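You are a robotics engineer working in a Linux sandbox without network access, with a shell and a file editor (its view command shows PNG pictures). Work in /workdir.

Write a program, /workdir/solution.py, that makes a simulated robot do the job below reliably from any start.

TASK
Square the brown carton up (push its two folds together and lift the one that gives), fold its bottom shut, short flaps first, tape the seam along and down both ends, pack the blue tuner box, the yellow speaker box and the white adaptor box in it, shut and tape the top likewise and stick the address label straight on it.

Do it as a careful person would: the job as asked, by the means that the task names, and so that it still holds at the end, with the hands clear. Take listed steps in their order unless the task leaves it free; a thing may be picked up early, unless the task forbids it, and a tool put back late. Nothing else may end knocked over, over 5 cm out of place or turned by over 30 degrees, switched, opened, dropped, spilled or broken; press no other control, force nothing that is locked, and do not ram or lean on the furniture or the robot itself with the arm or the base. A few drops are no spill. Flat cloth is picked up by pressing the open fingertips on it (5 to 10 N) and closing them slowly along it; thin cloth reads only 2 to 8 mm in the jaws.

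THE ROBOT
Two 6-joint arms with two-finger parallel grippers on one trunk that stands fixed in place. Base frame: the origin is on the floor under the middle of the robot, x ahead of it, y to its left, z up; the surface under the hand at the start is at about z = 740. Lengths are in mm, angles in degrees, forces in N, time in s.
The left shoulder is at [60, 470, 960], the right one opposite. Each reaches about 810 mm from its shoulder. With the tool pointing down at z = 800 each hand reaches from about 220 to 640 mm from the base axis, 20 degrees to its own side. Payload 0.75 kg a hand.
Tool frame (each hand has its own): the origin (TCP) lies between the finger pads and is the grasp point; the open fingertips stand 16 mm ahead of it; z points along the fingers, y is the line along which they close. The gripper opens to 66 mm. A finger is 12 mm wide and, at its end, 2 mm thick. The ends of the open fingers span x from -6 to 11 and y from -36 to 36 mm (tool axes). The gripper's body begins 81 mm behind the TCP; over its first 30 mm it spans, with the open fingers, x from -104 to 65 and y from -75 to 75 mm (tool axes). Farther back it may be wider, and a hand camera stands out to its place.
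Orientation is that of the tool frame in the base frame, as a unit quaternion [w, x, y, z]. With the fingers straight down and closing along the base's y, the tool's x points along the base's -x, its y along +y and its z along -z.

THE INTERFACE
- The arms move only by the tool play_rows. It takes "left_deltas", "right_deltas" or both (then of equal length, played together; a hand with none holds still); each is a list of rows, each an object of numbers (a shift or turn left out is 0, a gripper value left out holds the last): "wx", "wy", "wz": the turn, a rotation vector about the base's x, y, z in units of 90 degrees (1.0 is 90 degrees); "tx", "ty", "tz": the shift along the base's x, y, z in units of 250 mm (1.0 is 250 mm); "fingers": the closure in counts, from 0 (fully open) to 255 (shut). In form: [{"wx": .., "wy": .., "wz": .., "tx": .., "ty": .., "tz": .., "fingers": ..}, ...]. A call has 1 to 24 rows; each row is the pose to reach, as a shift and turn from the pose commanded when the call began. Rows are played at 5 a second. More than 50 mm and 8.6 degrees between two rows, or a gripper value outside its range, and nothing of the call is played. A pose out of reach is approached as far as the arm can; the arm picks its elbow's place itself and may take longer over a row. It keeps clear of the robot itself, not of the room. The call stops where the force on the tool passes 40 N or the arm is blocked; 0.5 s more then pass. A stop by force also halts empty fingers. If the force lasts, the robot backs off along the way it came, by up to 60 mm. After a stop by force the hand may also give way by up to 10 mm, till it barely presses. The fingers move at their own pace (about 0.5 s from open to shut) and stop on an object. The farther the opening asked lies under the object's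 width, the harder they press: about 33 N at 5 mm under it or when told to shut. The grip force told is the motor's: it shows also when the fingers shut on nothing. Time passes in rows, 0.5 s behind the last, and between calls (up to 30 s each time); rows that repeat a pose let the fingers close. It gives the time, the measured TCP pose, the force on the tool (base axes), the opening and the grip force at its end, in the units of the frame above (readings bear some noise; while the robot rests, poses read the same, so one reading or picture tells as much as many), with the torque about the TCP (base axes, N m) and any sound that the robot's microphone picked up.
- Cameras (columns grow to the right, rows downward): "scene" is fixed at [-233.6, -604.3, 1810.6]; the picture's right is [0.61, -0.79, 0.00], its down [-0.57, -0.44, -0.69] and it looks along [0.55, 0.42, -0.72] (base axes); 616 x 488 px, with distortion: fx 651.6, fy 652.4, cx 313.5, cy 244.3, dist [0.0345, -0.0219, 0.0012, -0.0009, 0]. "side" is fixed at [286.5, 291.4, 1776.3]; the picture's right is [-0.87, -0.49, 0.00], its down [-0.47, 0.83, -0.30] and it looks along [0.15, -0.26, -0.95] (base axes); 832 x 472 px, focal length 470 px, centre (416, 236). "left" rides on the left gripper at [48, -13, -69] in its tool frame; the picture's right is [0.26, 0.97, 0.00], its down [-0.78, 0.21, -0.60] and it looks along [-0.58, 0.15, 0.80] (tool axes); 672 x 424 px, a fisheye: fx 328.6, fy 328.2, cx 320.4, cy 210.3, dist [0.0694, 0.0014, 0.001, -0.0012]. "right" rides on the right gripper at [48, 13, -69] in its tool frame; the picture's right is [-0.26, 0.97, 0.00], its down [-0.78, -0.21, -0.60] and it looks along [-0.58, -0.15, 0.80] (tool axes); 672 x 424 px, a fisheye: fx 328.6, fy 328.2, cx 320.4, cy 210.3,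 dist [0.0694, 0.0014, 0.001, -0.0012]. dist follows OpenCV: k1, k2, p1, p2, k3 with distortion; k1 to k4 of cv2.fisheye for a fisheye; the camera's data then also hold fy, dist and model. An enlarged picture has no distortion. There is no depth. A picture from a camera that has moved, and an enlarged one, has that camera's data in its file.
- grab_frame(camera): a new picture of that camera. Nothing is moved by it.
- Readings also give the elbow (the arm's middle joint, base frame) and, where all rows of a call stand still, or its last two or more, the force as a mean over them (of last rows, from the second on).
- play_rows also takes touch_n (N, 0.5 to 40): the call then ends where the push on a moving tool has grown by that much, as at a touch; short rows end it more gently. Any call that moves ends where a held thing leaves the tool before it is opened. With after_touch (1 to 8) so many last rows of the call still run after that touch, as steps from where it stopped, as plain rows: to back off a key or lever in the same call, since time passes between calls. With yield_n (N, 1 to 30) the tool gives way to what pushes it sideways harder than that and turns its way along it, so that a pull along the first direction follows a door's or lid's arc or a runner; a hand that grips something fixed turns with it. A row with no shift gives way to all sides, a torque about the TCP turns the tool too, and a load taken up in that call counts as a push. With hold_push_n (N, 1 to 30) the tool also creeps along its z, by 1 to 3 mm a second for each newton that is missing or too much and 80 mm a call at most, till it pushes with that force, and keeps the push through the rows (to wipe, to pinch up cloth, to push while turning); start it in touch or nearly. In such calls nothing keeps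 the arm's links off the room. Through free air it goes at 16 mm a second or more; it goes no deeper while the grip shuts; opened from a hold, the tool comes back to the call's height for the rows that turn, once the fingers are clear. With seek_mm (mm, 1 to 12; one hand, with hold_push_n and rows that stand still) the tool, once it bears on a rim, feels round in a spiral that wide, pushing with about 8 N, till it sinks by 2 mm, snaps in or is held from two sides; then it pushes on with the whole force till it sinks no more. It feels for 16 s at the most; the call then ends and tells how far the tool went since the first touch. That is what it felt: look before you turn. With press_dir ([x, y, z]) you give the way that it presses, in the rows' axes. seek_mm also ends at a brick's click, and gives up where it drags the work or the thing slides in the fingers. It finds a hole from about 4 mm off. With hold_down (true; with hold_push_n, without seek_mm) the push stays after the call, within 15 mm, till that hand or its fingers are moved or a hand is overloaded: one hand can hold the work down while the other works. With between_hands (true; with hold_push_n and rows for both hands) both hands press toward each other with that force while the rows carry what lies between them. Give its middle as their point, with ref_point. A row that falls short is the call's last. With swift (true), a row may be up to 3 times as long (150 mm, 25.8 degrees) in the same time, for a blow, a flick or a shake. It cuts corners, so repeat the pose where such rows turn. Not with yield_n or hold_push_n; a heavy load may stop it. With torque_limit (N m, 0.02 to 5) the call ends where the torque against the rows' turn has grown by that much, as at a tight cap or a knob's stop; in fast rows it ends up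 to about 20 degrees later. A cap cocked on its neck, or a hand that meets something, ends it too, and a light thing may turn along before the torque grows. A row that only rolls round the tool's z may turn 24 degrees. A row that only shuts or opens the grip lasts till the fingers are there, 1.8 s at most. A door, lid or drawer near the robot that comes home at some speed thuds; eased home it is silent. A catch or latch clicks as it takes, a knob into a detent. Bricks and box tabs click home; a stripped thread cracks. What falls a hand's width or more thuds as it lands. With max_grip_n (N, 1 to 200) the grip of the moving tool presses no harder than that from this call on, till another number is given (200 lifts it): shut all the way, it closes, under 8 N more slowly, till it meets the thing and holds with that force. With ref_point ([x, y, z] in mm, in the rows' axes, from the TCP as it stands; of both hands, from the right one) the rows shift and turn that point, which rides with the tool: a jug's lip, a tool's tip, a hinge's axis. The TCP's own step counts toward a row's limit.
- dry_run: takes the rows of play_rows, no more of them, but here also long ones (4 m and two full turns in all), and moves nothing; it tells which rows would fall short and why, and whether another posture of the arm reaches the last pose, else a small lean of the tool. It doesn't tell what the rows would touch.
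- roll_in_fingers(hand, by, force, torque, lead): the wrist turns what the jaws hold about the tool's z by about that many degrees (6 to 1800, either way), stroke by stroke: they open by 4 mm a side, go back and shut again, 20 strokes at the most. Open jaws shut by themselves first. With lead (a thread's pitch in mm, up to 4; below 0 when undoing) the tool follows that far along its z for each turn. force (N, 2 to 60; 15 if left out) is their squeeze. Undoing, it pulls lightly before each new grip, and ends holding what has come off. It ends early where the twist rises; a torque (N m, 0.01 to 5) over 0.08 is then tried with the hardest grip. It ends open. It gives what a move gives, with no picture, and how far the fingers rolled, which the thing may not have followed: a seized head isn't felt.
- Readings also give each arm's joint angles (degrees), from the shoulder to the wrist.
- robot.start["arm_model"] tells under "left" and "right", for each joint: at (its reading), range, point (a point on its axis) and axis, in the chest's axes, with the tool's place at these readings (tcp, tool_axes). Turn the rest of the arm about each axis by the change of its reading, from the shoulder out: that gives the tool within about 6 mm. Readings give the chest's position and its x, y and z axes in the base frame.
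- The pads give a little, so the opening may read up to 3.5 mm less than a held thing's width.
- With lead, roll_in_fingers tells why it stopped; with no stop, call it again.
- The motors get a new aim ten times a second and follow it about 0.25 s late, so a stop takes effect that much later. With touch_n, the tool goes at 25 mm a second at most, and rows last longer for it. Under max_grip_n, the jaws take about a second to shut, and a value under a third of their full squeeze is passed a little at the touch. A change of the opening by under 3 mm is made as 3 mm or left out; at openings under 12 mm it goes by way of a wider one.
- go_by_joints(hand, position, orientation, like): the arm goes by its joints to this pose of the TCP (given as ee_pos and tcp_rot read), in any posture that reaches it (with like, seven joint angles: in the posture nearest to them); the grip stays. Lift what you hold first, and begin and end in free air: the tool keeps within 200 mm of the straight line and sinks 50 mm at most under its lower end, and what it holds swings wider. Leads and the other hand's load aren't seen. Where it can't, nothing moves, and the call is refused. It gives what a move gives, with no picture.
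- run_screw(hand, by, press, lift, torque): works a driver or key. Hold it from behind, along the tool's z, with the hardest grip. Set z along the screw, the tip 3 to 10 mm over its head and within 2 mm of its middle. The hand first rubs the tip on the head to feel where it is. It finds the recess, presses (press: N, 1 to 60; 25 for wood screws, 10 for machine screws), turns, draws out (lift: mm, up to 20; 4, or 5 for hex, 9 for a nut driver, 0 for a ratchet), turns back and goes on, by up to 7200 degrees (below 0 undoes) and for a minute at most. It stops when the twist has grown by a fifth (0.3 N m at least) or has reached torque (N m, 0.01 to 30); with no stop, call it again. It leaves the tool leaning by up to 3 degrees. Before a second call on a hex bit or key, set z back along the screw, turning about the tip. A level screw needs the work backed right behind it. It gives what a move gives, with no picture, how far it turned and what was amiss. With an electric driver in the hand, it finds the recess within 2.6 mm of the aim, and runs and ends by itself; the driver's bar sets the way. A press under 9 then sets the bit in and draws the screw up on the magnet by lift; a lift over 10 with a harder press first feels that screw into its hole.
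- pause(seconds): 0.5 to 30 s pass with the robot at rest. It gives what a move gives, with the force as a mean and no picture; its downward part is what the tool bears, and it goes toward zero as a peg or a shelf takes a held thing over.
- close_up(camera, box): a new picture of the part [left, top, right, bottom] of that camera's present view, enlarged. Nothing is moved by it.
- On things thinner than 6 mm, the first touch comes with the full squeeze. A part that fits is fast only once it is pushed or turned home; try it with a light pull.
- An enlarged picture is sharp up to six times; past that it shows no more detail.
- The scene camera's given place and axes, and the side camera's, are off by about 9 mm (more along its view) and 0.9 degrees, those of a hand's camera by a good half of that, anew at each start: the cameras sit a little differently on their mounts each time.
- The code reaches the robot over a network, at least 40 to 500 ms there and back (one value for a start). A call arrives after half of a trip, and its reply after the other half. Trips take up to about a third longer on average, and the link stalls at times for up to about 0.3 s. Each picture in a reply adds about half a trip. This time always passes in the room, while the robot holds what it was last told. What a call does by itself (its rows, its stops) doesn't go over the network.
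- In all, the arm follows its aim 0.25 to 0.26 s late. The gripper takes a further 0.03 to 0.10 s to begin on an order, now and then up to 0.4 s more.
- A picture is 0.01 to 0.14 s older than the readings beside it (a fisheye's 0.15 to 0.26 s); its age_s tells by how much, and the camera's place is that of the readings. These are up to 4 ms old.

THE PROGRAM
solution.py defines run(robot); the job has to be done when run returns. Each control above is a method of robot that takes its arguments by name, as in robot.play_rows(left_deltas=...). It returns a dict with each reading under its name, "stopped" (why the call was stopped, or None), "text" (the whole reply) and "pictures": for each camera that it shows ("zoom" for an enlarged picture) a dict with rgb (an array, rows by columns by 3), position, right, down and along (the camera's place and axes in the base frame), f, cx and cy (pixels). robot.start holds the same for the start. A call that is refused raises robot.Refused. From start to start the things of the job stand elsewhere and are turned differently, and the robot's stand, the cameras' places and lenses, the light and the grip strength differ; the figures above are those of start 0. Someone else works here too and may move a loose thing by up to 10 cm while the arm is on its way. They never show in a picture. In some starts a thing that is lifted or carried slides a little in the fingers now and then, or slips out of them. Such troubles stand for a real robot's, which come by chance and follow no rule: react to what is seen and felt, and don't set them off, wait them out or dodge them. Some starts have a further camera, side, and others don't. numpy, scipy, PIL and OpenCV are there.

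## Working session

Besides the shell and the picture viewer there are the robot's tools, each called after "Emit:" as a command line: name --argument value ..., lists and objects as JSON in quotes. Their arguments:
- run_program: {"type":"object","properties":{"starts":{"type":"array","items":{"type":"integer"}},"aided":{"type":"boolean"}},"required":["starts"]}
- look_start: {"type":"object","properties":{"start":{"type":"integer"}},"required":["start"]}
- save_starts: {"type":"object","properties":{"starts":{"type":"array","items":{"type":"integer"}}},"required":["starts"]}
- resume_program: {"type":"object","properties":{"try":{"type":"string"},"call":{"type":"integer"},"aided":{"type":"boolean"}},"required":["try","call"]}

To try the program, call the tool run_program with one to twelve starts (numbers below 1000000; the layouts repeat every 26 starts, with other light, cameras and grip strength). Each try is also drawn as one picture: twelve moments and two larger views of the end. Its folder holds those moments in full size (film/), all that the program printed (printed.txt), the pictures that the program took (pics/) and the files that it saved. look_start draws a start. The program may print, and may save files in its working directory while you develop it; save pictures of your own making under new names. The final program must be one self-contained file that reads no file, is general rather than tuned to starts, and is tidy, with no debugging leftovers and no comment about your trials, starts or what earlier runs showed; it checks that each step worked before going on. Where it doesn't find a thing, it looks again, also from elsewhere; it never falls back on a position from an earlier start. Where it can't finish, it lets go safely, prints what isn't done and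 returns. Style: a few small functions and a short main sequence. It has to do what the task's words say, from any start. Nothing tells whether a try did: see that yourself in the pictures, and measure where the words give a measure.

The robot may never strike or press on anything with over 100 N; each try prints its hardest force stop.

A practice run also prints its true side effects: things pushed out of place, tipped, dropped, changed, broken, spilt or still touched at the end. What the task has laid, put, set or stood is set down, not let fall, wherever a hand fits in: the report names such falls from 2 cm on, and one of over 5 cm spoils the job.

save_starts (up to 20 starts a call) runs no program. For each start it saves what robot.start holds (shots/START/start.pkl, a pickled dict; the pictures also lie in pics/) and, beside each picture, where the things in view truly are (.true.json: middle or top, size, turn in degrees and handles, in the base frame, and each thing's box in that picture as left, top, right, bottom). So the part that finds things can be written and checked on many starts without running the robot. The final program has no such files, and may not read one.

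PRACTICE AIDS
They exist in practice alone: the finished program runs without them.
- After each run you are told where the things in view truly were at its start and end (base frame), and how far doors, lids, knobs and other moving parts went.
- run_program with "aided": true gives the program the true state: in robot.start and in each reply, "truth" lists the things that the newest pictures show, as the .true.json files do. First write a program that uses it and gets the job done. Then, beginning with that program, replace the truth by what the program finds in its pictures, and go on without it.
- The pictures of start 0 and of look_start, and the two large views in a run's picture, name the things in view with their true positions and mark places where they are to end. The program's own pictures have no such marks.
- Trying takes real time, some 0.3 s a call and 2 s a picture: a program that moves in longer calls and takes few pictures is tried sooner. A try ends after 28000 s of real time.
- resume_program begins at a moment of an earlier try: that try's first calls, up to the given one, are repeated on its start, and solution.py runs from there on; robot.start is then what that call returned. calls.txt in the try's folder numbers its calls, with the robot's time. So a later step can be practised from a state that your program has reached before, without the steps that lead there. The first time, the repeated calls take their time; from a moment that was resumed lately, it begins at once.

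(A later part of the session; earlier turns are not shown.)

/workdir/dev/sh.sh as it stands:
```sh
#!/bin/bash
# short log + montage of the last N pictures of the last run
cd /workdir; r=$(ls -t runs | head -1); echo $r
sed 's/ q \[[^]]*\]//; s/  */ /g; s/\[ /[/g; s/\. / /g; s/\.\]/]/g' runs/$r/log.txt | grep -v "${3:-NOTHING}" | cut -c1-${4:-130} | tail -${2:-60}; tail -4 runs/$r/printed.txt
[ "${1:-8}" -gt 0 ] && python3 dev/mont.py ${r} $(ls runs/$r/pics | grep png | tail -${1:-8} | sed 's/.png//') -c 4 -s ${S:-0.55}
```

```bash
cd /workdir/dev; S=0.6 ./sh.sh 5 60 TRUE
```

```text
038_start7
TEST 95 -112
 #199 t=388 r [557 -133 1059] err [0.3 -0.3 2.4] [0.3 -0.4 -0.2] F [-9 -6 -1] gap 21.7 
 #200 t=390 r [537 -114 1060] err [7.9 -6.7 2.9] [-1.3 -2.3 -1.2] F [14 3 -8] gap 22.0 
 #201 t=392 r [536 -112 1090] err [6.7 -4.9 -2.1] [-2 -2 -1.2] F [3 -3 -13] gap 22.0 
 ROLLER y -138 up -32 side 3 beta 90 droop -6.5 twist -2.2 
 #203 t=394 r [559 -133 1092] err [1.5 -0.2 0.2] [0.2 -0.5 -0.2] F [-10 -4 -2] gap 21.7 
TEST 100 -95
 #204 t=396 r [570 -144 1055] err [0.8 0.1 2.8] [0.2 -0.5 -0.3] F [1 1 -0] gap 21.7 
 #205 t=399 r [536 -114 1055] err [7.6 -7.6 2.6] [-1.7 -2.2 -1.3] F [14 2 -9] gap 23.1 
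 #206 t=400 r [535 -113 1084] err [6.8 -5.9 -2.7] [-2 -2.3 -1.4] F [3 -3 -13] gap 23.1 
 ROLLER y -139 up -40 side 4 beta 90 droop -6.0 twist -7.5 
 #208 t=403 r [568 -143 1089] err [-0.6 1.2 1.8] [0.3 -0.5 -0.2] F [-10 -5 -4] gap 21.7 ['heard: rip']
TEST 110 -120
 #209 t=405 r [591 -164 1039] err [-0.7 1 1.2] [-0.4 -0.4 -0.4] F [-11 -5 -1] gap 21.7 ['heard: snap']
 #210 t=407 r [575 -151 1041] err [5.8 -6.7 3.3] [-1.2 -1.8 -1.6] F [15 3 -10] gap 21.8 
 #211 t=409 r [574 -149 1072] err [4.1 -4.6 -1.2] [-1.9 -1.8 -1.3] F [4 -2 -12] gap 21.7 
 ROLLER y -137 up -36 side 7 beta 106 droop -5.3 twist -1.2 
 #213 t=411 r [592 -166 1074] err [0.7 -0.6 1.4] [0 -0.4 -0.8] F [-10 -4 -2] gap 21.7 
TEST 120 -120
 #214 t=414 r [612 -184 1019] err [0.3 0.3 0.4] [-0.3 -0.7 -0.7] F [-11 -4 -0] gap 21.7 
 #215 t=415 r [596 -170 1023] err [5.9 -6.8 4.2] [-1.3 -2.1 -1.7] F [15 1 -9] gap 21.8 
 #216 t=417 r [595 -169 1052] err [4.7 -5.2 -2.1] [-1.9 -1.5 -1.5] F [4 -2 -12] gap 21.8 
 ROLLER y -137 up -38 side 8 beta 115 droop -5.4 twist -2.2 
 #218 t=420 r [611 -183 1054] err [-0.5 1.2 0 ] [-0.4 -0.5 -0.8] F [-12 -4 -1] gap 21.7 
TEST 130 -120
 #219 t=422 r [629 -200 996] err [-0.8 0.2 1.1] [-0.3 -0.2 -1 ] F [-12 -3 -1] gap 21.7 
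 #220 t=424 r [613 -189 998] err [5.4 -9.2 3.4] [-1.5 -1.4 -2.2] F [16 1 -9] gap 21.8 
 #221 t=426 r [612 -186 1029] err [4.3 -5.9 -0.9] [-1.9 -1.6 -1.9] F [2 -2 -11] gap 22.1 
 ROLLER y -137 up -43 side 10 beta 125 droop -5.2 twist -2.9 
 #223 t=428 r [630 -201 1031] err [0.1 -0.3 0.6] [-0.5 -0.4 -1 ] F [-12 -3 -1] gap 22.1 
KEEP started call 223
/workdir/runs/038_start7 5 (1476, 584)
```

```bash
cd /workdir/dev; cat e25.py; cat dbg.py; cat sh.sh
```

```text
def run(robot):
    b = Bot(robot); e = restore(b, '/workdir/runs/035_start7/ready.pkl'); C, K = e['C'], e['K']; cams(); b.load['right'] = 0.37
    go, side = C[:3, 1], C[:3, 2]; top = put(C, [-52.7, 0, 0])
    G = lambda y, z, be: gun_at(K, top + go * y + Z * z, be, go)
    def look():
        c, s = watch(b, top - go * 120, 150); roller(b, c if c is not None and FAKE_OK else C)
    for be, y in ((95, -112), (100, -95), (110, -120), (120, -120), (130, -120)):
        b.say('TEST', be, y)
        b.move(right=G(-150, -60, be), mm=10, deg=4); b.move(right=G(y, -60, be), mm=8); b.move(right=G(y, -25, be), mm=8); look()
        if 'rip' in b.last['text'].split('heard')[-1][:12] and 'heard' in b.last['text']: break
        b.move(right=G(-150, -25, be), mm=10)
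    keep(b, 'started', C=C, K=K)

def truth_line(b):
    t = b.truth; s = []
    c = t.get('brown carton')
    if c: s.append('C %s yaw %s tilt %s' % (c['centre'], c['yaw'], c['tilt']))
    for n, v in t.items():
        if 'now' in v: s.append("%s=%.1f" % (''.join(w[0] for w in n.split()[2:]), v['now']))
    b.say("   TRUTH", ' '.join(s))

def peek(b, cam='scene', p=None, mm=260):
    pic = b.robot.start['pictures'].get(cam)
    if p is None: b.shot(cam)
    else: b.shot(cam, around(pic, p, mm))
    truth_line(b)

def tool(tip, z, y=None, x=None, ahead=17):
    R = aim(z, y, x)
    return pose(np.asarray(tip, float) - ahead * R[:, 2], R)

import pickle, os, traceback
def keep(b, name, **extra):
    """State for resume_program."""
    b.say('KEEP', name, 'call', b.calls)
    pickle.dump(({k: getattr(b, k) for k in ('q', 'drag', 'cmd', 'bias', 'mount', 'calls', 'truth')}, extra, {k: v for k, v in b.last.items() if k != 'pictures'}), open(name + '.pkl', 'wb'))

def restore(b, path):
    state, extra, b.last = pickle.load(open(path, 'rb'))
    for k, v in state.items(): setattr(b, k, v)
    return extra

def slim(v):
    return {k: x for k, x in v.items() if k not in ('smooth', 'chroma', 'clear')}

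SCENE = {}
def cams(run='009_start7'):
    import json
    for c in ('scene', 'side'):
        d = json.load(open(f'/workdir/runs/{run}/pics/000_{c}.json'))
        d = {k: (np.array(v) if isinstance(v, list) else v) for k, v in d.items()}
        d['rgb'] = cv2.imread(f'/workdir/runs/{run}/pics/000_{c}.png'); SCENE[c] = d

def peek(b, cam='scene', p=None, mm=260):
    if p is None: b.shot(cam)
    else: b.shot(cam, around(SCENE.get(cam) or b.robot.start['pictures'][cam], p, mm))
    truth_line(b)
cosd = lambda a: np.cos(np.radians(a))
sind = lambda a: np.sin(np.radians(a))
def gunline(b, h='right'):
    g = b.truth.get('red tape gun'); T = b.at(h)
    if g: b.say('   GUN', g['centre'], 'yaw', g['yaw'], 'tilt', g['tilt'], g['size'], 'in tool: centre', put(np.linalg.inv(T), g['centre']), 'handle', put(np.linalg.inv(T), g['handles'][0]))
    b.say('   OTHER', [t for n, t in b.truth.items() if 'tape' in n and 'gun' not in n])
def gun_at(K, p, beta, go=-X):
    back = go * cosd(beta) + Z * sind(beta); z = np.cross(Z, go); x = -back
    return pose(p, np.column_stack([x, np.cross(z, x), z])) @ np.linalg.inv(K)
def droop(d, c):
    return pose(c, np.column_stack([[-cosd(d), 0, sind(d)], Y, [-sind(d), 0, -cosd(d)]])) @ pose([142.5, -51.5, 1])
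NAMES = ('front', 'left', 'back', 'right')
def true_carton(b, guess=None):
    """C, wall, bottom, top from the truth; angles not in view keep their last values."""
    t = b.truth; s = b.__dict__.setdefault('ts', dict(wall=2.0, bottom=[0] * 4, top=[0] * 4))
    for n in ('left', 'right', 'back'):
        w = t.get('brown carton %s wall' % n)
        if w: s['wall'] = w['now'] if n != 'back' else 180 - w['now']
    seen = ''
    for e in ('bottom', 'top'):
        for i, n in enumerate(NAMES):
            f = t.get('brown carton %s %s flap' % (n, e))
            if f: s[e][i] = f['now']
            seen += ' %s%.0f' % ('' if i else e[0] + ':', f['now']) if f else ' %s-' % ('' if i else e[0] + ':')
    M = carton(s['wall'], s['bottom'], s['top']).mean(1); A, B = [], []
    for i, n in enumerate(NAMES):
        for k, name in enumerate(('brown carton %s wall' % n if i else 'brown carton', 'brown carton %s bottom flap' % n, 'brown carton %s top flap' % n)):
            if name in t: A.append(M[3 * i + k]); B.append(t[name]['centre'])
    if len(A) < 4: b.say('   TRUE too few', seen); return None, s
    A, B = np.array(A), np.array(B); R = Rot.align_vectors(B - B.mean(0), A - A.mean(0))[0].as_matrix()
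    C = pose(B.mean(0) - R @ A.mean(0), R)
    b.say('   TRUE mid', put(C, M[::3].mean(0)).round(), 'x', (100 * R[:, 0]).round(), 'y', (100 * R[:, 1]).round(), 'wall %.1f' % s['wall'], seen, 'res %.1f' % np.abs(put(C, A) - B).max())
    return C, s

def watch(b, p=(420, 0, 860), mm=260, cam='scene'):
    b.shot(cam, around(SCENE.get(cam) or b.robot.start['pictures'][cam], p, mm))
    return true_carton(b)

def panel(i, wall=90.0, end=-1, angle=0.0):
    """Frame of a flap in the carton's frame: origin mid-hinge, x out along the flap, z toward its inner face."""
    lean = 170 * np.array([0, -np.cos(np.radians(wall)), np.sin(np.radians(wall))])
    ring = [np.array([0, -120., -85]), np.array([0, 120., -85])]; ring += [ring[1] + lean, ring[0] + lean]
    a, c = ring[i], ring[(i + 1) % 4]; inward = np.cross(X, unit(c - a))
    d = end * X * cosd(angle) + inward * sind(angle); n = inward * cosd(angle) - end * X * sind(angle)
    return pose((a + c) / 2 - 2 * inward + end * (50.7, 46.7)[i % 2] * X, np.column_stack([d, np.cross(n, d), n]))
def show_ik(h, poses, q=None):
    q = np.array([0, 0, 0, 0, 60, 0.]) if q is None else q
    for T in poses:
        n = ik(h, T, q); print('  ik', T[:3, 3].round(), (100 * T[:3, 2]).round(), n if n is None else n.round())
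        q = q if n is None else n
def stood(p, yaw=0.0):
    """Carton frame, bottom up, y along +Y."""
    return pose([p[0], p[1], TABLE + 137.2], rz(yaw) @ np.column_stack([-Z, Y, X]))
def poke(C, i, a, r, tilt, off=2.0, end=-1, yaw=0):
    F = C @ panel(i, 90, end, a); inward = rz(yaw) @ C[:3, :3] @ panel(i, 90, end, 0)[:3, 2]
    return tool(put(F, [r, 0, -off]), -Z * cosd(tilt) + inward * sind(tilt), x=inward)
def up(T, d): return pose([0, 0, d]) @ T
def back(T, d): return T @ pose([0, 0, -d])
def goto(b, h, poses, **k):
    q = posture(h, poses, b.q[h])
    if q is None: show_ik(h, poses); raise ValueError('no posture')
    return b.move(**{h: q}, free=1, **k)
def gun_grip(d, gx=-50):
    """Roller frame in the tool, flipped grip."""
    K = droop(d, [0, 0, 0]); pivot = put(K @ np.linalg.inv(pose([142.5, -51.5, 1])), [gx, -17, -4])
    return pose([0, 0, 0], rz(180)) @ pose([0, 0, 5] - pivot) @ K
def gunline(b, h='right'):
    g = b.truth.get('red tape gun'); I = np.linalg.inv(b.at(h))
    if g:
        c, k = put(I, g['centre']), put(I, g['handles'][0]); d = c - k
        b.say('   GUN', g['centre'], 'yaw', g['yaw'], 'tilt', g['tilt'], 'in tool', c, k, 'droop %.1f twist %.1f' % (np.degrees(np.arctan2(d[2], d[0])), np.degrees(np.arctan2(-d[1], np.hypot(d[0], d[2]))) - 10.3))
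    o = [t for n, t in b.truth.items() if 'tape' in n and 'gun' not in n]
    if o: b.say('   OTHER', o)
def gun_true(b, h='right'):
    """Roller frame in the tool from the truth (flipped grip)."""
    g = b.truth['red tape gun']; I = np.linalg.inv(b.at(h))
    c, k = put(I, g['centre']), put(I, g['handles'][0]); d = c - k
    return pose(c, rz(180) @ droop(np.degrees(np.arctan2(d[2], d[0])), [0, 0, 0])[:3, :3]) @ pose([142.5, -51.5, 1])
def names(b):
    b.say('   NAMES', [n for n in b.truth if 'brown carton' not in n])
def gun_true(b, h='right', twist=True):
    """Roller frame in the tool from the truth (flipped grip)."""
    g = b.truth['red tape gun']; I = np.linalg.inv(b.at(h))
    c, k = put(I, g['centre']), put(I, g['handles'][0]); d = unit(c - k)
    Rm = lambda x: rz(180 + x[1]) @ droop(x[0], [0, 0, 0])[:3, :3]
    x = least_squares(lambda x: Rm(x) @ unit([93.5, 17, 0]) - d, [0, 0]).x
    b.dt = x
    return pose(c, Rm(x)) @ pose([142.5, -51.5, 1])
def roller(b, C, top=52.7):
    if 'red tape gun' not in b.truth: return
    T = b.at('right') @ gun_true(b); p = put(np.linalg.inv(C), T[:3, 3]); hd = -C[:3, :3].T @ T[:3, 0]; s = np.sign(C[2, 0])
    b.say('   ROLLER y %.0f up %.0f side %.0f beta %.0f droop %.1f twist %.1f' % (p[1], s * p[0] - top, p[2], np.degrees(np.arctan2(s * hd[0], hd[1])), *b.dt), [t for n, t in b.truth.items() if 'tape' in n and 'gun' not in n] or '')
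def cam_at(b, h, eye, at, down=-Z):
    """Tool pose that puts the hand's camera at eye looking at a point."""
    z = unit(np.asarray(at, float) - eye); return pose(eye, aim(z, y=down)) @ np.linalg.inv(b.mount[h])
FAKE_OK = 'fake' not in os.getcwd()
#!/bin/bash
# short log + montage of the last N pictures of the last run
cd /workdir; r=$(ls -t runs | head -1); echo $r
sed 's/ q \[[^]]*\]//; s/  */ /g; s/\[ /[/g; s/\. / /g; s/\.\]/]/g' runs/$r/log.txt | grep -v "${3:-NOTHING}" | cut -c1-${4:-130} | tail -${2:-60}; tail -4 runs/$r/printed.txt
[ "${1:-8}" -gt 0 ] && python3 dev/mont.py ${r} $(ls runs/$r/pics | grep png | tail -${1:-8} | sed 's/.png//') -c 4 -s ${S:-0.55}
```

View /tmp/m.png

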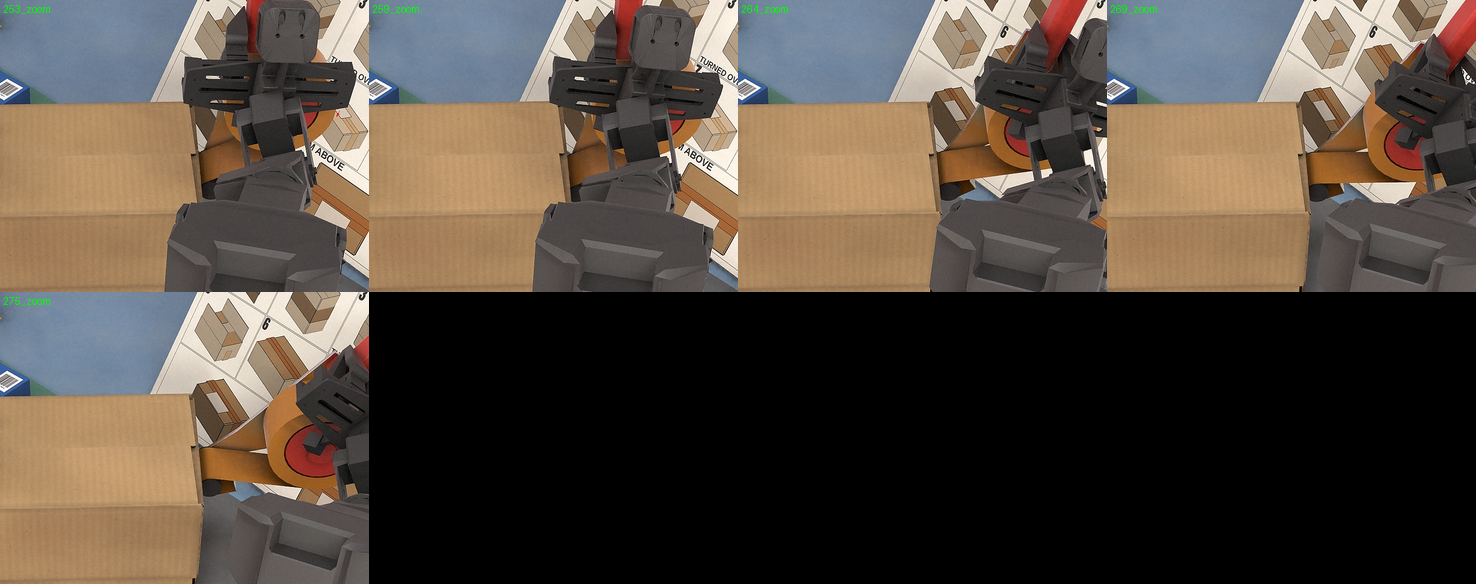

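```bash
cd /workdir/dev; cat core.py arm.py bot.py steps.py
```

```text
import numpy as np
import cv2
from scipy.spatial.transform import Rotation as Rot

np.set_printoptions(precision=1, suppress=True, linewidth=200)
X, Y, Z = np.eye(3)

def unit(v):
    v = np.asarray(v, float)
    return v / np.linalg.norm(v)

def turn(axis, deg):
    return Rot.from_rotvec(unit(axis) * np.radians(deg)).as_matrix()

def pose(p, R=np.eye(3)):
    T = np.eye(4); T[:3, :3] = R; T[:3, 3] = p
    return T

def aim(z, y=None, x=None):
    z = unit(z)
    if y is None:
        y = np.cross(z, x)
    y = unit(np.asarray(y, float) - z * np.dot(y, z))
    return np.column_stack([np.cross(y, z), y, z])

def rotvec(R):
    return np.degrees(Rot.from_matrix(R).as_rotvec())

def blend(A, B, s):
    w = Rot.from_matrix(B[:3, :3] @ A[:3, :3].T).as_rotvec()
    return pose(A[:3, 3] + s * (B[:3, 3] - A[:3, 3]), Rot.from_rotvec(w * s).as_matrix() @ A[:3, :3])

def gap(A, B):
    return np.linalg.norm(A[:3, 3] - B[:3, 3]), np.linalg.norm(rotvec(B[:3, :3] @ A[:3, :3].T))

def quat(R):
    x, y, z, w = Rot.from_matrix(R).as_quat()
    return [float(w), float(x), float(y), float(z)]

CAM = {'left': (np.array([48., -13, -69]), unit([-0.58, 0.15, 0.80])), 'right': (np.array([48., 13, -69]), unit([-0.58, -0.15, 0.80]))}

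def project(pic, P):
    """Base-frame points -> pixels."""
    P = np.atleast_2d(P) - pic['position']
    c = P @ np.column_stack([pic['right'], pic['down'], pic['along']])
    d = pic.get('dist')
    if pic.get('model') == 'fisheye':
        r = np.hypot(c[:, 0], c[:, 1]); t = np.arctan2(r, c[:, 2]); t2 = np.minimum(t, 1.5) ** 2
        uv = c[:, :2] * (t * (1 + t2 * (d[0] + t2 * (d[1] + t2 * (d[2] + t2 * d[3])))) / np.maximum(r, 1e-9))[:, None]
    else:
        uv = c[:, :2] / np.maximum(c[:, 2:], 1e-3)
        if d is not None:
            x, y = uv.T; r2 = np.minimum(x * x + y * y, 1.0); k = 1 + r2 * (d[0] + r2 * (d[1] + r2 * d[4]))
            uv = np.column_stack([x * k + 2 * d[2] * x * y + d[3] * (r2 + 2 * x * x), y * k + d[2] * (r2 + 2 * y * y) + 2 * d[3] * x * y])
    return uv * [pic['f'], pic.get('fy', pic['f'])] + [pic['cx'], pic['cy']]

def around(pic, p, mm):
    u, v = project(pic, p)[0]; r = mm * pic['f'] / np.linalg.norm(np.array(p) - pic['position'])
    h, w = pic['rgb'].shape[:2]
    return [max(0, u - r), max(0, v - r), min(w, u + r), min(h, v + r)]

def sample(img, uv):
    uv = np.asarray(uv, np.float32); flat = uv.reshape(-1, 2); n = len(flat)
    flat = np.pad(flat, ((0, -n % 1000), (0, 0))).reshape(-1, 1000, 2)
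    out = cv2.remap(img, flat[..., 0], flat[..., 1], cv2.INTER_LINEAR)
    return out.reshape(-1, *img.shape[2:])[:n].reshape(*uv.shape[:-1], *img.shape[2:])

def put(T, P):
    return np.asarray(P, float) @ T[:3, :3].T + T[:3, 3]

def flat_view(pic, T, us, vs):
    """The picture as it lies on the x-y plane of frame T."""
    U, V = np.meshgrid(us, vs, indexing='ij')
    P = put(T, np.stack([U, V, 0 * U], -1).reshape(-1, 3))
    return sample(pic['rgb'], project(pic, P)).reshape(*U.shape, 3)
from core import *

SIDE = {'left': 1, 'right': -1}
LIMITS = np.array([[-175, 175], [-104, 70], [2, 178], [-175, 175], [-105, 126], [-175, 175]], float)
FLANGE = np.array([[0., 0, 1], [0, 1, 0], [-1, 0, 0]])

def rx(a): c, s = np.cos(np.radians(a)), np.sin(np.radians(a)); return np.array([[1, 0, 0], [0, c, -s], [0, s, c]])
def ry(a): c, s = np.cos(np.radians(a)), np.sin(np.radians(a)); return np.array([[c, 0, s], [0, 1, 0], [-s, 0, c]])
def rz(a): c, s = np.cos(np.radians(a)), np.sin(np.radians(a)); return np.array([[c, -s, 0], [s, c, 0], [0, 0, 1]])

def links(h, q):
    """Shoulder, elbow, wrist, forearm axes and tool pose at these six joint angles."""
    m = -SIDE[h]
    shoulder = np.array([60., 470 * SIDE[h], 960])
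    R = rz(m * q[0]) @ ry(q[1]); elbow = shoulder + R @ [59.6, 0, 300]
    F = R @ ry(q[2] - 90); wrist = elbow + F @ [300., 0, 0]
    R = F @ rx(m * q[3]) @ ry(q[4]) @ rx(m * q[5])
    return shoulder, elbow, wrist, F, pose(wrist + R @ [199.8, 0, 0], R @ FLANGE)

def fk(h, q):
    return links(h, q)[-1]

def ik(h, T, near):
    """The joint angles for a tool pose that lie nearest to `near`; None if it is out of reach."""
    m = -SIDE[h]
    w = T[:3, 3] - 199.8 * T[:3, 2] - [60., 470 * SIDE[h], 960]
    a, r, d = np.hypot(59.6, 300), np.hypot(w[0], w[1]), np.linalg.norm(w)
    if d > a + 299.9 or d < 20: return None
    lean = np.degrees(np.arctan2(59.6, 300))
    q0 = np.degrees(np.arctan2(w[1], w[0]))
    q1 = np.degrees(np.arctan2(r, w[2]) - np.arccos((a * a + d * d - 300 ** 2) / (2 * a * d))) - lean
    q2 = np.degrees(np.arccos((d * d - a * a - 300 ** 2) / (600 * a))) + lean
    W = (rz(q0) @ ry(q1 + q2 - 90)).T @ T[:3, :3] @ FLANGE.T
    best = None
    for s in (1, -1):
        q = np.array([m * q0, q1, q2, m * np.degrees(np.arctan2(s * W[1, 0], -s * W[2, 0])),
                      s * np.degrees(np.arccos(np.clip(W[0, 0], -1, 1))), m * np.degrees(np.arctan2(s * W[0, 1], s * W[0, 2]))])
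        q[[3, 5]] += 360 * np.round((np.asarray(near)[[3, 5]] - q[[3, 5]]) / 360)
        if best is None or np.abs(q - near).sum() < np.abs(best - near).sum(): best = q
    return best

def six(r, h):
    return np.delete(np.array(r[h + '_joint angles'], float), 2)

def jacobian(h, q):
    """Tool shift (mm) and turn (degrees) per degree of each joint."""
    T = fk(h, q); cols = []
    for d in np.eye(6) * 0.01:
        U = fk(h, q + d)
        cols.append(np.r_[U[:3, 3] - T[:3, 3], rotvec(U[:3, :3] @ T[:3, :3].T)] / 0.01)
    return np.array(cols).T

def torques(r, h):
    J = jacobian(h, six(r, h))
    return J[:3].T @ r[h + '_force'] * (0.18 / np.pi) + J[3:].T @ r[h + '_ft_torque']

def inside(q):
    return q is not None and (q > LIMITS[:, 0]).all() and (q < LIMITS[:, 1]).all()

def follow(h, q, poses, step=12):
    """Joint angles along straight lines through these poses; None if a limit is met."""
    out = []
    for T in poses:
        A = fk(h, q); d, a = gap(A, T); n = int(max(d / 40, a / step)) + 1
        for i in range(n):
            q = ik(h, blend(A, T, (i + 1) / n), q)
            if not inside(q): return None
            out.append(q)
    return out

def posture(h, poses, near):
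    """The posture at the first pose from which all the others can be followed, nearest to `near`."""
    best = None
    for seed in ([0, 0, 0, 0, 60, 0], [0, 0, 0, 0, -60, 0], [0, 0, 0, 90, 60, 0], [0, 0, 0, -90, 60, 0], [0, 0, 0, 90, -60, 0], [0, 0, 0, -90, -60, 0]):
        q = ik(h, poses[0], np.array(seed, float))
        if q is None: return None
        q[[3, 5]] = (q[[3, 5]] + 180) % 360 - 180
        if inside(q) and follow(h, q, poses[1:]) is not None and (best is None or np.abs(q - near).sum() < np.abs(best - near).sum()): best = q
    return best
from see import *

STICK = np.array([0.12, 0.85, 0.35, 0.12, 0.13, 0.13])

def sag(h, q):
    """How far the arm's own weight turns each joint off its command."""
    shoulder, elbow, wrist, F, T = links(h, q)
    out = rz(-SIDE[h] * q[0])[:, 0]; hand = T[:3, 3] - wrist
    bend = F @ rx(-SIDE[h] * q[3])[:, 1]
    down = np.cross(hand, -Z)
    return np.array([0, (2.0 * (elbow - shoulder) + 1.0 * (wrist - shoulder) + 1.0 * (T[:3, 3] - shoulder)) @ out,
                     (1.6 * (wrist - elbow) + 0.4 * (T[:3, 3] - elbow)) @ out,
                     -SIDE[h] * 2.3 * down @ F[:, 0], 0.85 * down @ bend, 0]) / 1000

def moment(h, q, load=0.0):
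    """What the shoulder bears, in N m."""
    shoulder, elbow, wrist, F, T = links(h, q)
    P = np.array([shoulder + 0.75 * (elbow - shoulder), elbow + F[:, 0] * 187, put(T, [0, 0, -75]), T[:3, 3]])
    return 9.81e-3 * np.array([0.79, 0.73, 0.955, load]) @ ((P - shoulder) @ rz(-SIDE[h] * q[0])[:, 0])

class Bot:
    def __init__(self, robot):
        self.robot, self.last = robot, robot.start
        self.q = {h: six(self.last, h) for h in SIDE}
        self.bias = {h: np.zeros(16) for h in SIDE}
        self.mount = {h: np.linalg.inv(fk(h, self.q[h])) @ cam_pose(robot.start['pictures'][h]) for h in SIDE if h in robot.start['pictures']}
        self.drag, self.load = {h: np.zeros(6) for h in SIDE}, {h: 0.0 for h in SIDE}
        self.cmd = {h: self.command(h, self.q[h], self.drag[h]) for h in SIDE}
        self.log = open('log.txt', 'w'); self.calls = 0; self.truth = {t['name']: t for t in robot.start.get('truth', [])}

    def say(self, *a):
        print(*a, file=self.log, flush=True)

    def command(self, h, q, drag):
        stick = STICK * [1, max(moment(h, q, self.load[h]) / 7, 0.6), 1, 1, 1, 1]
        return fk(h, q - self.error(h, q) - sag(h, q) + stick * drag)

    def error(self, h, q, bias=None):
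        """True joint angles less the read ones."""
        x = self.bias[h] if bias is None else bias
        return x[:6] + np.r_[0, x[12:16] * sag(h, q)[1:5], 0]

    def joints(self, h):
        q = six(self.last, h)
        return q + self.error(h, q)

    def look(self, h):
        """A picture from this hand, with the camera's true place and a mask of what the robot doesn't hide."""
        view = placed(self.shot(h), self.at(h) @ self.mount[h] @ nudge(self.bias[h][6:12]))
        other = 'left' if h == 'right' else 'right'; rough = not self.bias[h].any()
        hidden = paint(view, np.concatenate([fingers(self.at(h), self.last[h + '_finger_gap'], 6 if rough else 2),
                                             arm_blocks(other, self.joints(other), self.last[other + '_finger_gap'], 25 if rough else 5)]))
        hidden[[0, 1, -2, -1]] = hidden[:, [0, 1, -2, -1]] = 1
        smooth = cv2.GaussianBlur(view['rgb'].astype(np.float32), (0, 0), 0.7)
        return dict(view, smooth=smooth, chroma=chroma(smooth), clear=(1 - hidden).astype(np.float32), hand=h, read=six(self.last, h))

    def at(self, h):
        return fk(h, self.joints(h))

    def want(self, h):
        return fk(h, self.q[h])

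    def report(self, hands):
        r = self.last
        for h in hands:
            A, W = self.at(h), self.want(h)
            self.say('  #%d t=%.0f' % (self.calls, r['time']), h[0], A[:3, 3].round(), 'err', A[:3, 3] - W[:3, 3], rotvec(A[:3, :3] @ W[:3, :3].T), 'F', np.round(r[h + '_force']), 'gap', r[h + '_finger_gap'], 'q', self.joints(h).round(), (r['stopped'] or '')[:90], [l for l in r['text'].split('\n') if 'sound' in l or 'hear' in l or 'short' in l] or '')

    def play(self, paths, fingers={}, free=False, **kw):
        """paths: hand -> joint angles, row by row."""
        n = len(next(iter(paths.values())))
        for i in range(0, n, 24):
            args, plan = {}, {}
            for h, path in paths.items():
                q, drag, C, rows, plan[h] = self.q[h], self.drag[h], self.cmd[h], [], []
                prev = C
                for nxt in path[i:i + 24]:
                    drag = np.clip(drag + (nxt - q) / 0.15, -1, 1); q = nxt
                    T = self.command(h, q, drag)
                    d, a = gap(prev, T)
                    prev = T = blend(prev, T, min(1, 49.5 / max(d, 1), 8.5 / max(a, 1)))
                    row = dict(zip(('tx', 'ty', 'tz', 'wx', 'wy', 'wz'), map(float, np.r_[(T[:3, 3] - C[:3, 3]) / 250, rotvec(T[:3, :3] @ C[:3, :3].T) / 90])))
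                    if fingers.get(h) is not None: row['fingers'] = int(fingers[h])
                    rows.append(row); plan[h].append((q, drag, T))
                args[h + '_deltas'] = rows
            self.last = self.robot.play_rows(**args, **kw); self.calls += 1
            for h in paths:
                self.q[h], self.drag[h], self.cmd[h] = plan[h][-1]
            self.report(paths)
            if self.last['stopped']:
                for h in paths:
                    self.q[h] = self.joints(h); self.cmd[h] = fk(h, six(self.last, h))
                return False
        if free:
            for h in paths:
                A, W, C = fk(h, six(self.last, h)), fk(h, self.q[h] - self.error(h, self.q[h])), self.cmd[h]
                self.cmd[h] = pose(C[:3, 3] + free * (A[:3, 3] - W[:3, 3]), turn(rotvec(A[:3, :3] @ W[:3, :3].T) + 1e-9, free * gap(A, W)[1]) @ C[:3, :3])
        return True

    def move(self, left=None, right=None, mm=36, deg=6.5, lf=None, rf=None, **kw):
        """Each goal is a pose (straight line) or six joint angles (line in joint space), or a list of such."""
        goals = {h: (g if isinstance(g, list) else [g]) for h, g in (('left', left), ('right', right)) if g is not None}
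        paths = {h: [self.q[h]] for h in goals}
        for k in range(max(map(len, goals.values()))):
            nxt = {h: g[min(k, len(g) - 1)] for h, g in goals.items()}
            def leg(h, n):
                q, g = paths[h][-1], nxt[h]
                if g.ndim == 1: return [q + (g - q) * (i + 1) / n for i in range(n)]
                A, out = fk(h, q), []
                for i in range(n):
                    q = ik(h, blend(A, g, (i + 1) / n), q)
                    if q is None or (q < LIMITS[:, 0]).any() or (q > LIMITS[:, 1]).any(): raise ValueError('%s out of reach %s %s' % (h, g[:3, 3], q))
                    out.append(q)
                return out
            n = 1
            for h in goals:
                Ts = [fk(h, q) for q in [paths[h][-1]] + leg(h, 8)]
                n = max(n, *(int(np.ceil(8 * max(d / mm, a / deg))) for d, a in map(gap, Ts, Ts[1:])))
            for h in goals: paths[h] += leg(h, n)
        return self.play({h: p[1:] for h, p in paths.items()}, {'left': lf, 'right': rf}, **kw)

    def shot(self, cam, box=None):
        r = self.robot.grab_frame(camera=cam) if box is None else self.robot.close_up(camera=cam, box=[int(b) for b in box])
        self.calls += 1
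        self.truth = {t['name']: t for t in r.get('truth', [])}
        return next(iter(r['pictures'].values()))
from bot import *

BROWN = np.array([0.22, 0.38])
PARK = np.array([0, -20, 105, 0, 80, 0.])
SURVEY = np.array([[19, -32, 123, 27, 80, -6], [94, -26, 145, -70, 57, -26], [74, -7, 128, -27, 32, 87],
                   [45, 7, 95, 16, 66, 8], [1, 42, 77, 73, 98, 67], [-1, 3, 143, 85, 66, -20]], float)
BIAS = np.r_[1.5, 1.5, 1.5, 3, 3, 3, 4, 4, 4, 0.4, 0.4, 0.4, 0.7, 0.7, 0.7, 0.7]
FLAT_TOP = pose([0, -85, -77])

def level(p, yaw=0.0):
    return pose(p, rz(yaw))

def yaw_of(T):
    return np.degrees(np.arctan2(T[1, 0], T[0, 0]))

def solve_bias(b, views):
    """Both arms' joint offsets and camera mounts, and the flat carton's place, from several views of it."""
    flat = carton(2.0); likes, cams = [], []
    area = level([430, -20, TABLE + 12])
    for v in views:
        colour = main_colour(v, paint(v, [put(area, block([0, 0, 0], [240, 380, 1]))]), BROWN)
        likes.append(likeness(v, colour))
    spots = [search(v, like, area, (272, 410), 200, np.arange(-24, 25, 3), 5.0)[0] for v, like in zip(views, likes)]
    area = level(np.median([s[:3, 3] for s in spots], 0), np.median([yaw_of(s) for s in spots]))
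    C = area @ np.linalg.inv(FLAT_TOP); hits = []
    for v, like in zip(views, likes):
        T = area @ np.linalg.inv(search(v, like, area, (272, 410), 70, np.arange(-8, 9, 2))[0]) @ cam_pose(v)
        x, _ = fit([v], [like], lambda x: [(placed(v, T @ nudge(x)), put(C, flat))], np.array([30, 30, 30, 4, 4, 4.]), (18, 12, 7, 4))
        hits.append(edge_hits(placed(v, T @ nudge(x)), put(C, flat), like, 3))
    def model(x):
        bias = {'left': x[:16], 'right': x[16:32]}; solids = put(C @ level([x[32], x[33], 0], x[34]), flat)
        return [(placed(v, fk(v['hand'], v['read'] + b.error(v['hand'], v['read'], bias[v['hand']])) @ b.mount[v['hand']] @ nudge(bias[v['hand']][6:12])), solids) for v in views]
    sigma = np.r_[BIAS, BIAS, 30, 30, 5]
    x = least_squares(lambda x: np.concatenate([misses(v, s, h) / 3 for (v, s), h in zip(model(x), hits)] + [x / sigma]), np.zeros(35), x_scale=sigma, loss='soft_l1', max_nfev=12).x
    x, found = fit(views, likes, model, sigma, (6, 3), start=x)
    return {'left': x[:16], 'right': x[16:32]}, C @ level([x[32], x[33], 0], x[34]), found

def calibrate(b):
    views = []
    for q in SURVEY:
        b.move(left=q, right=q, free=0.7)
        b.move(left=q, right=q)
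        views += [b.look(h) for h in SIDE]
    bias, C, found = solve_bias(b, views)
    b.say('found', np.round(found, 2), 'C', C[:3, 3], yaw_of(C), '\n', bias)
    for h in SIDE:
        b.bias[h] = bias[h]; b.q[h] = b.q[h] + b.error(h, b.q[h])
    return C, views
```

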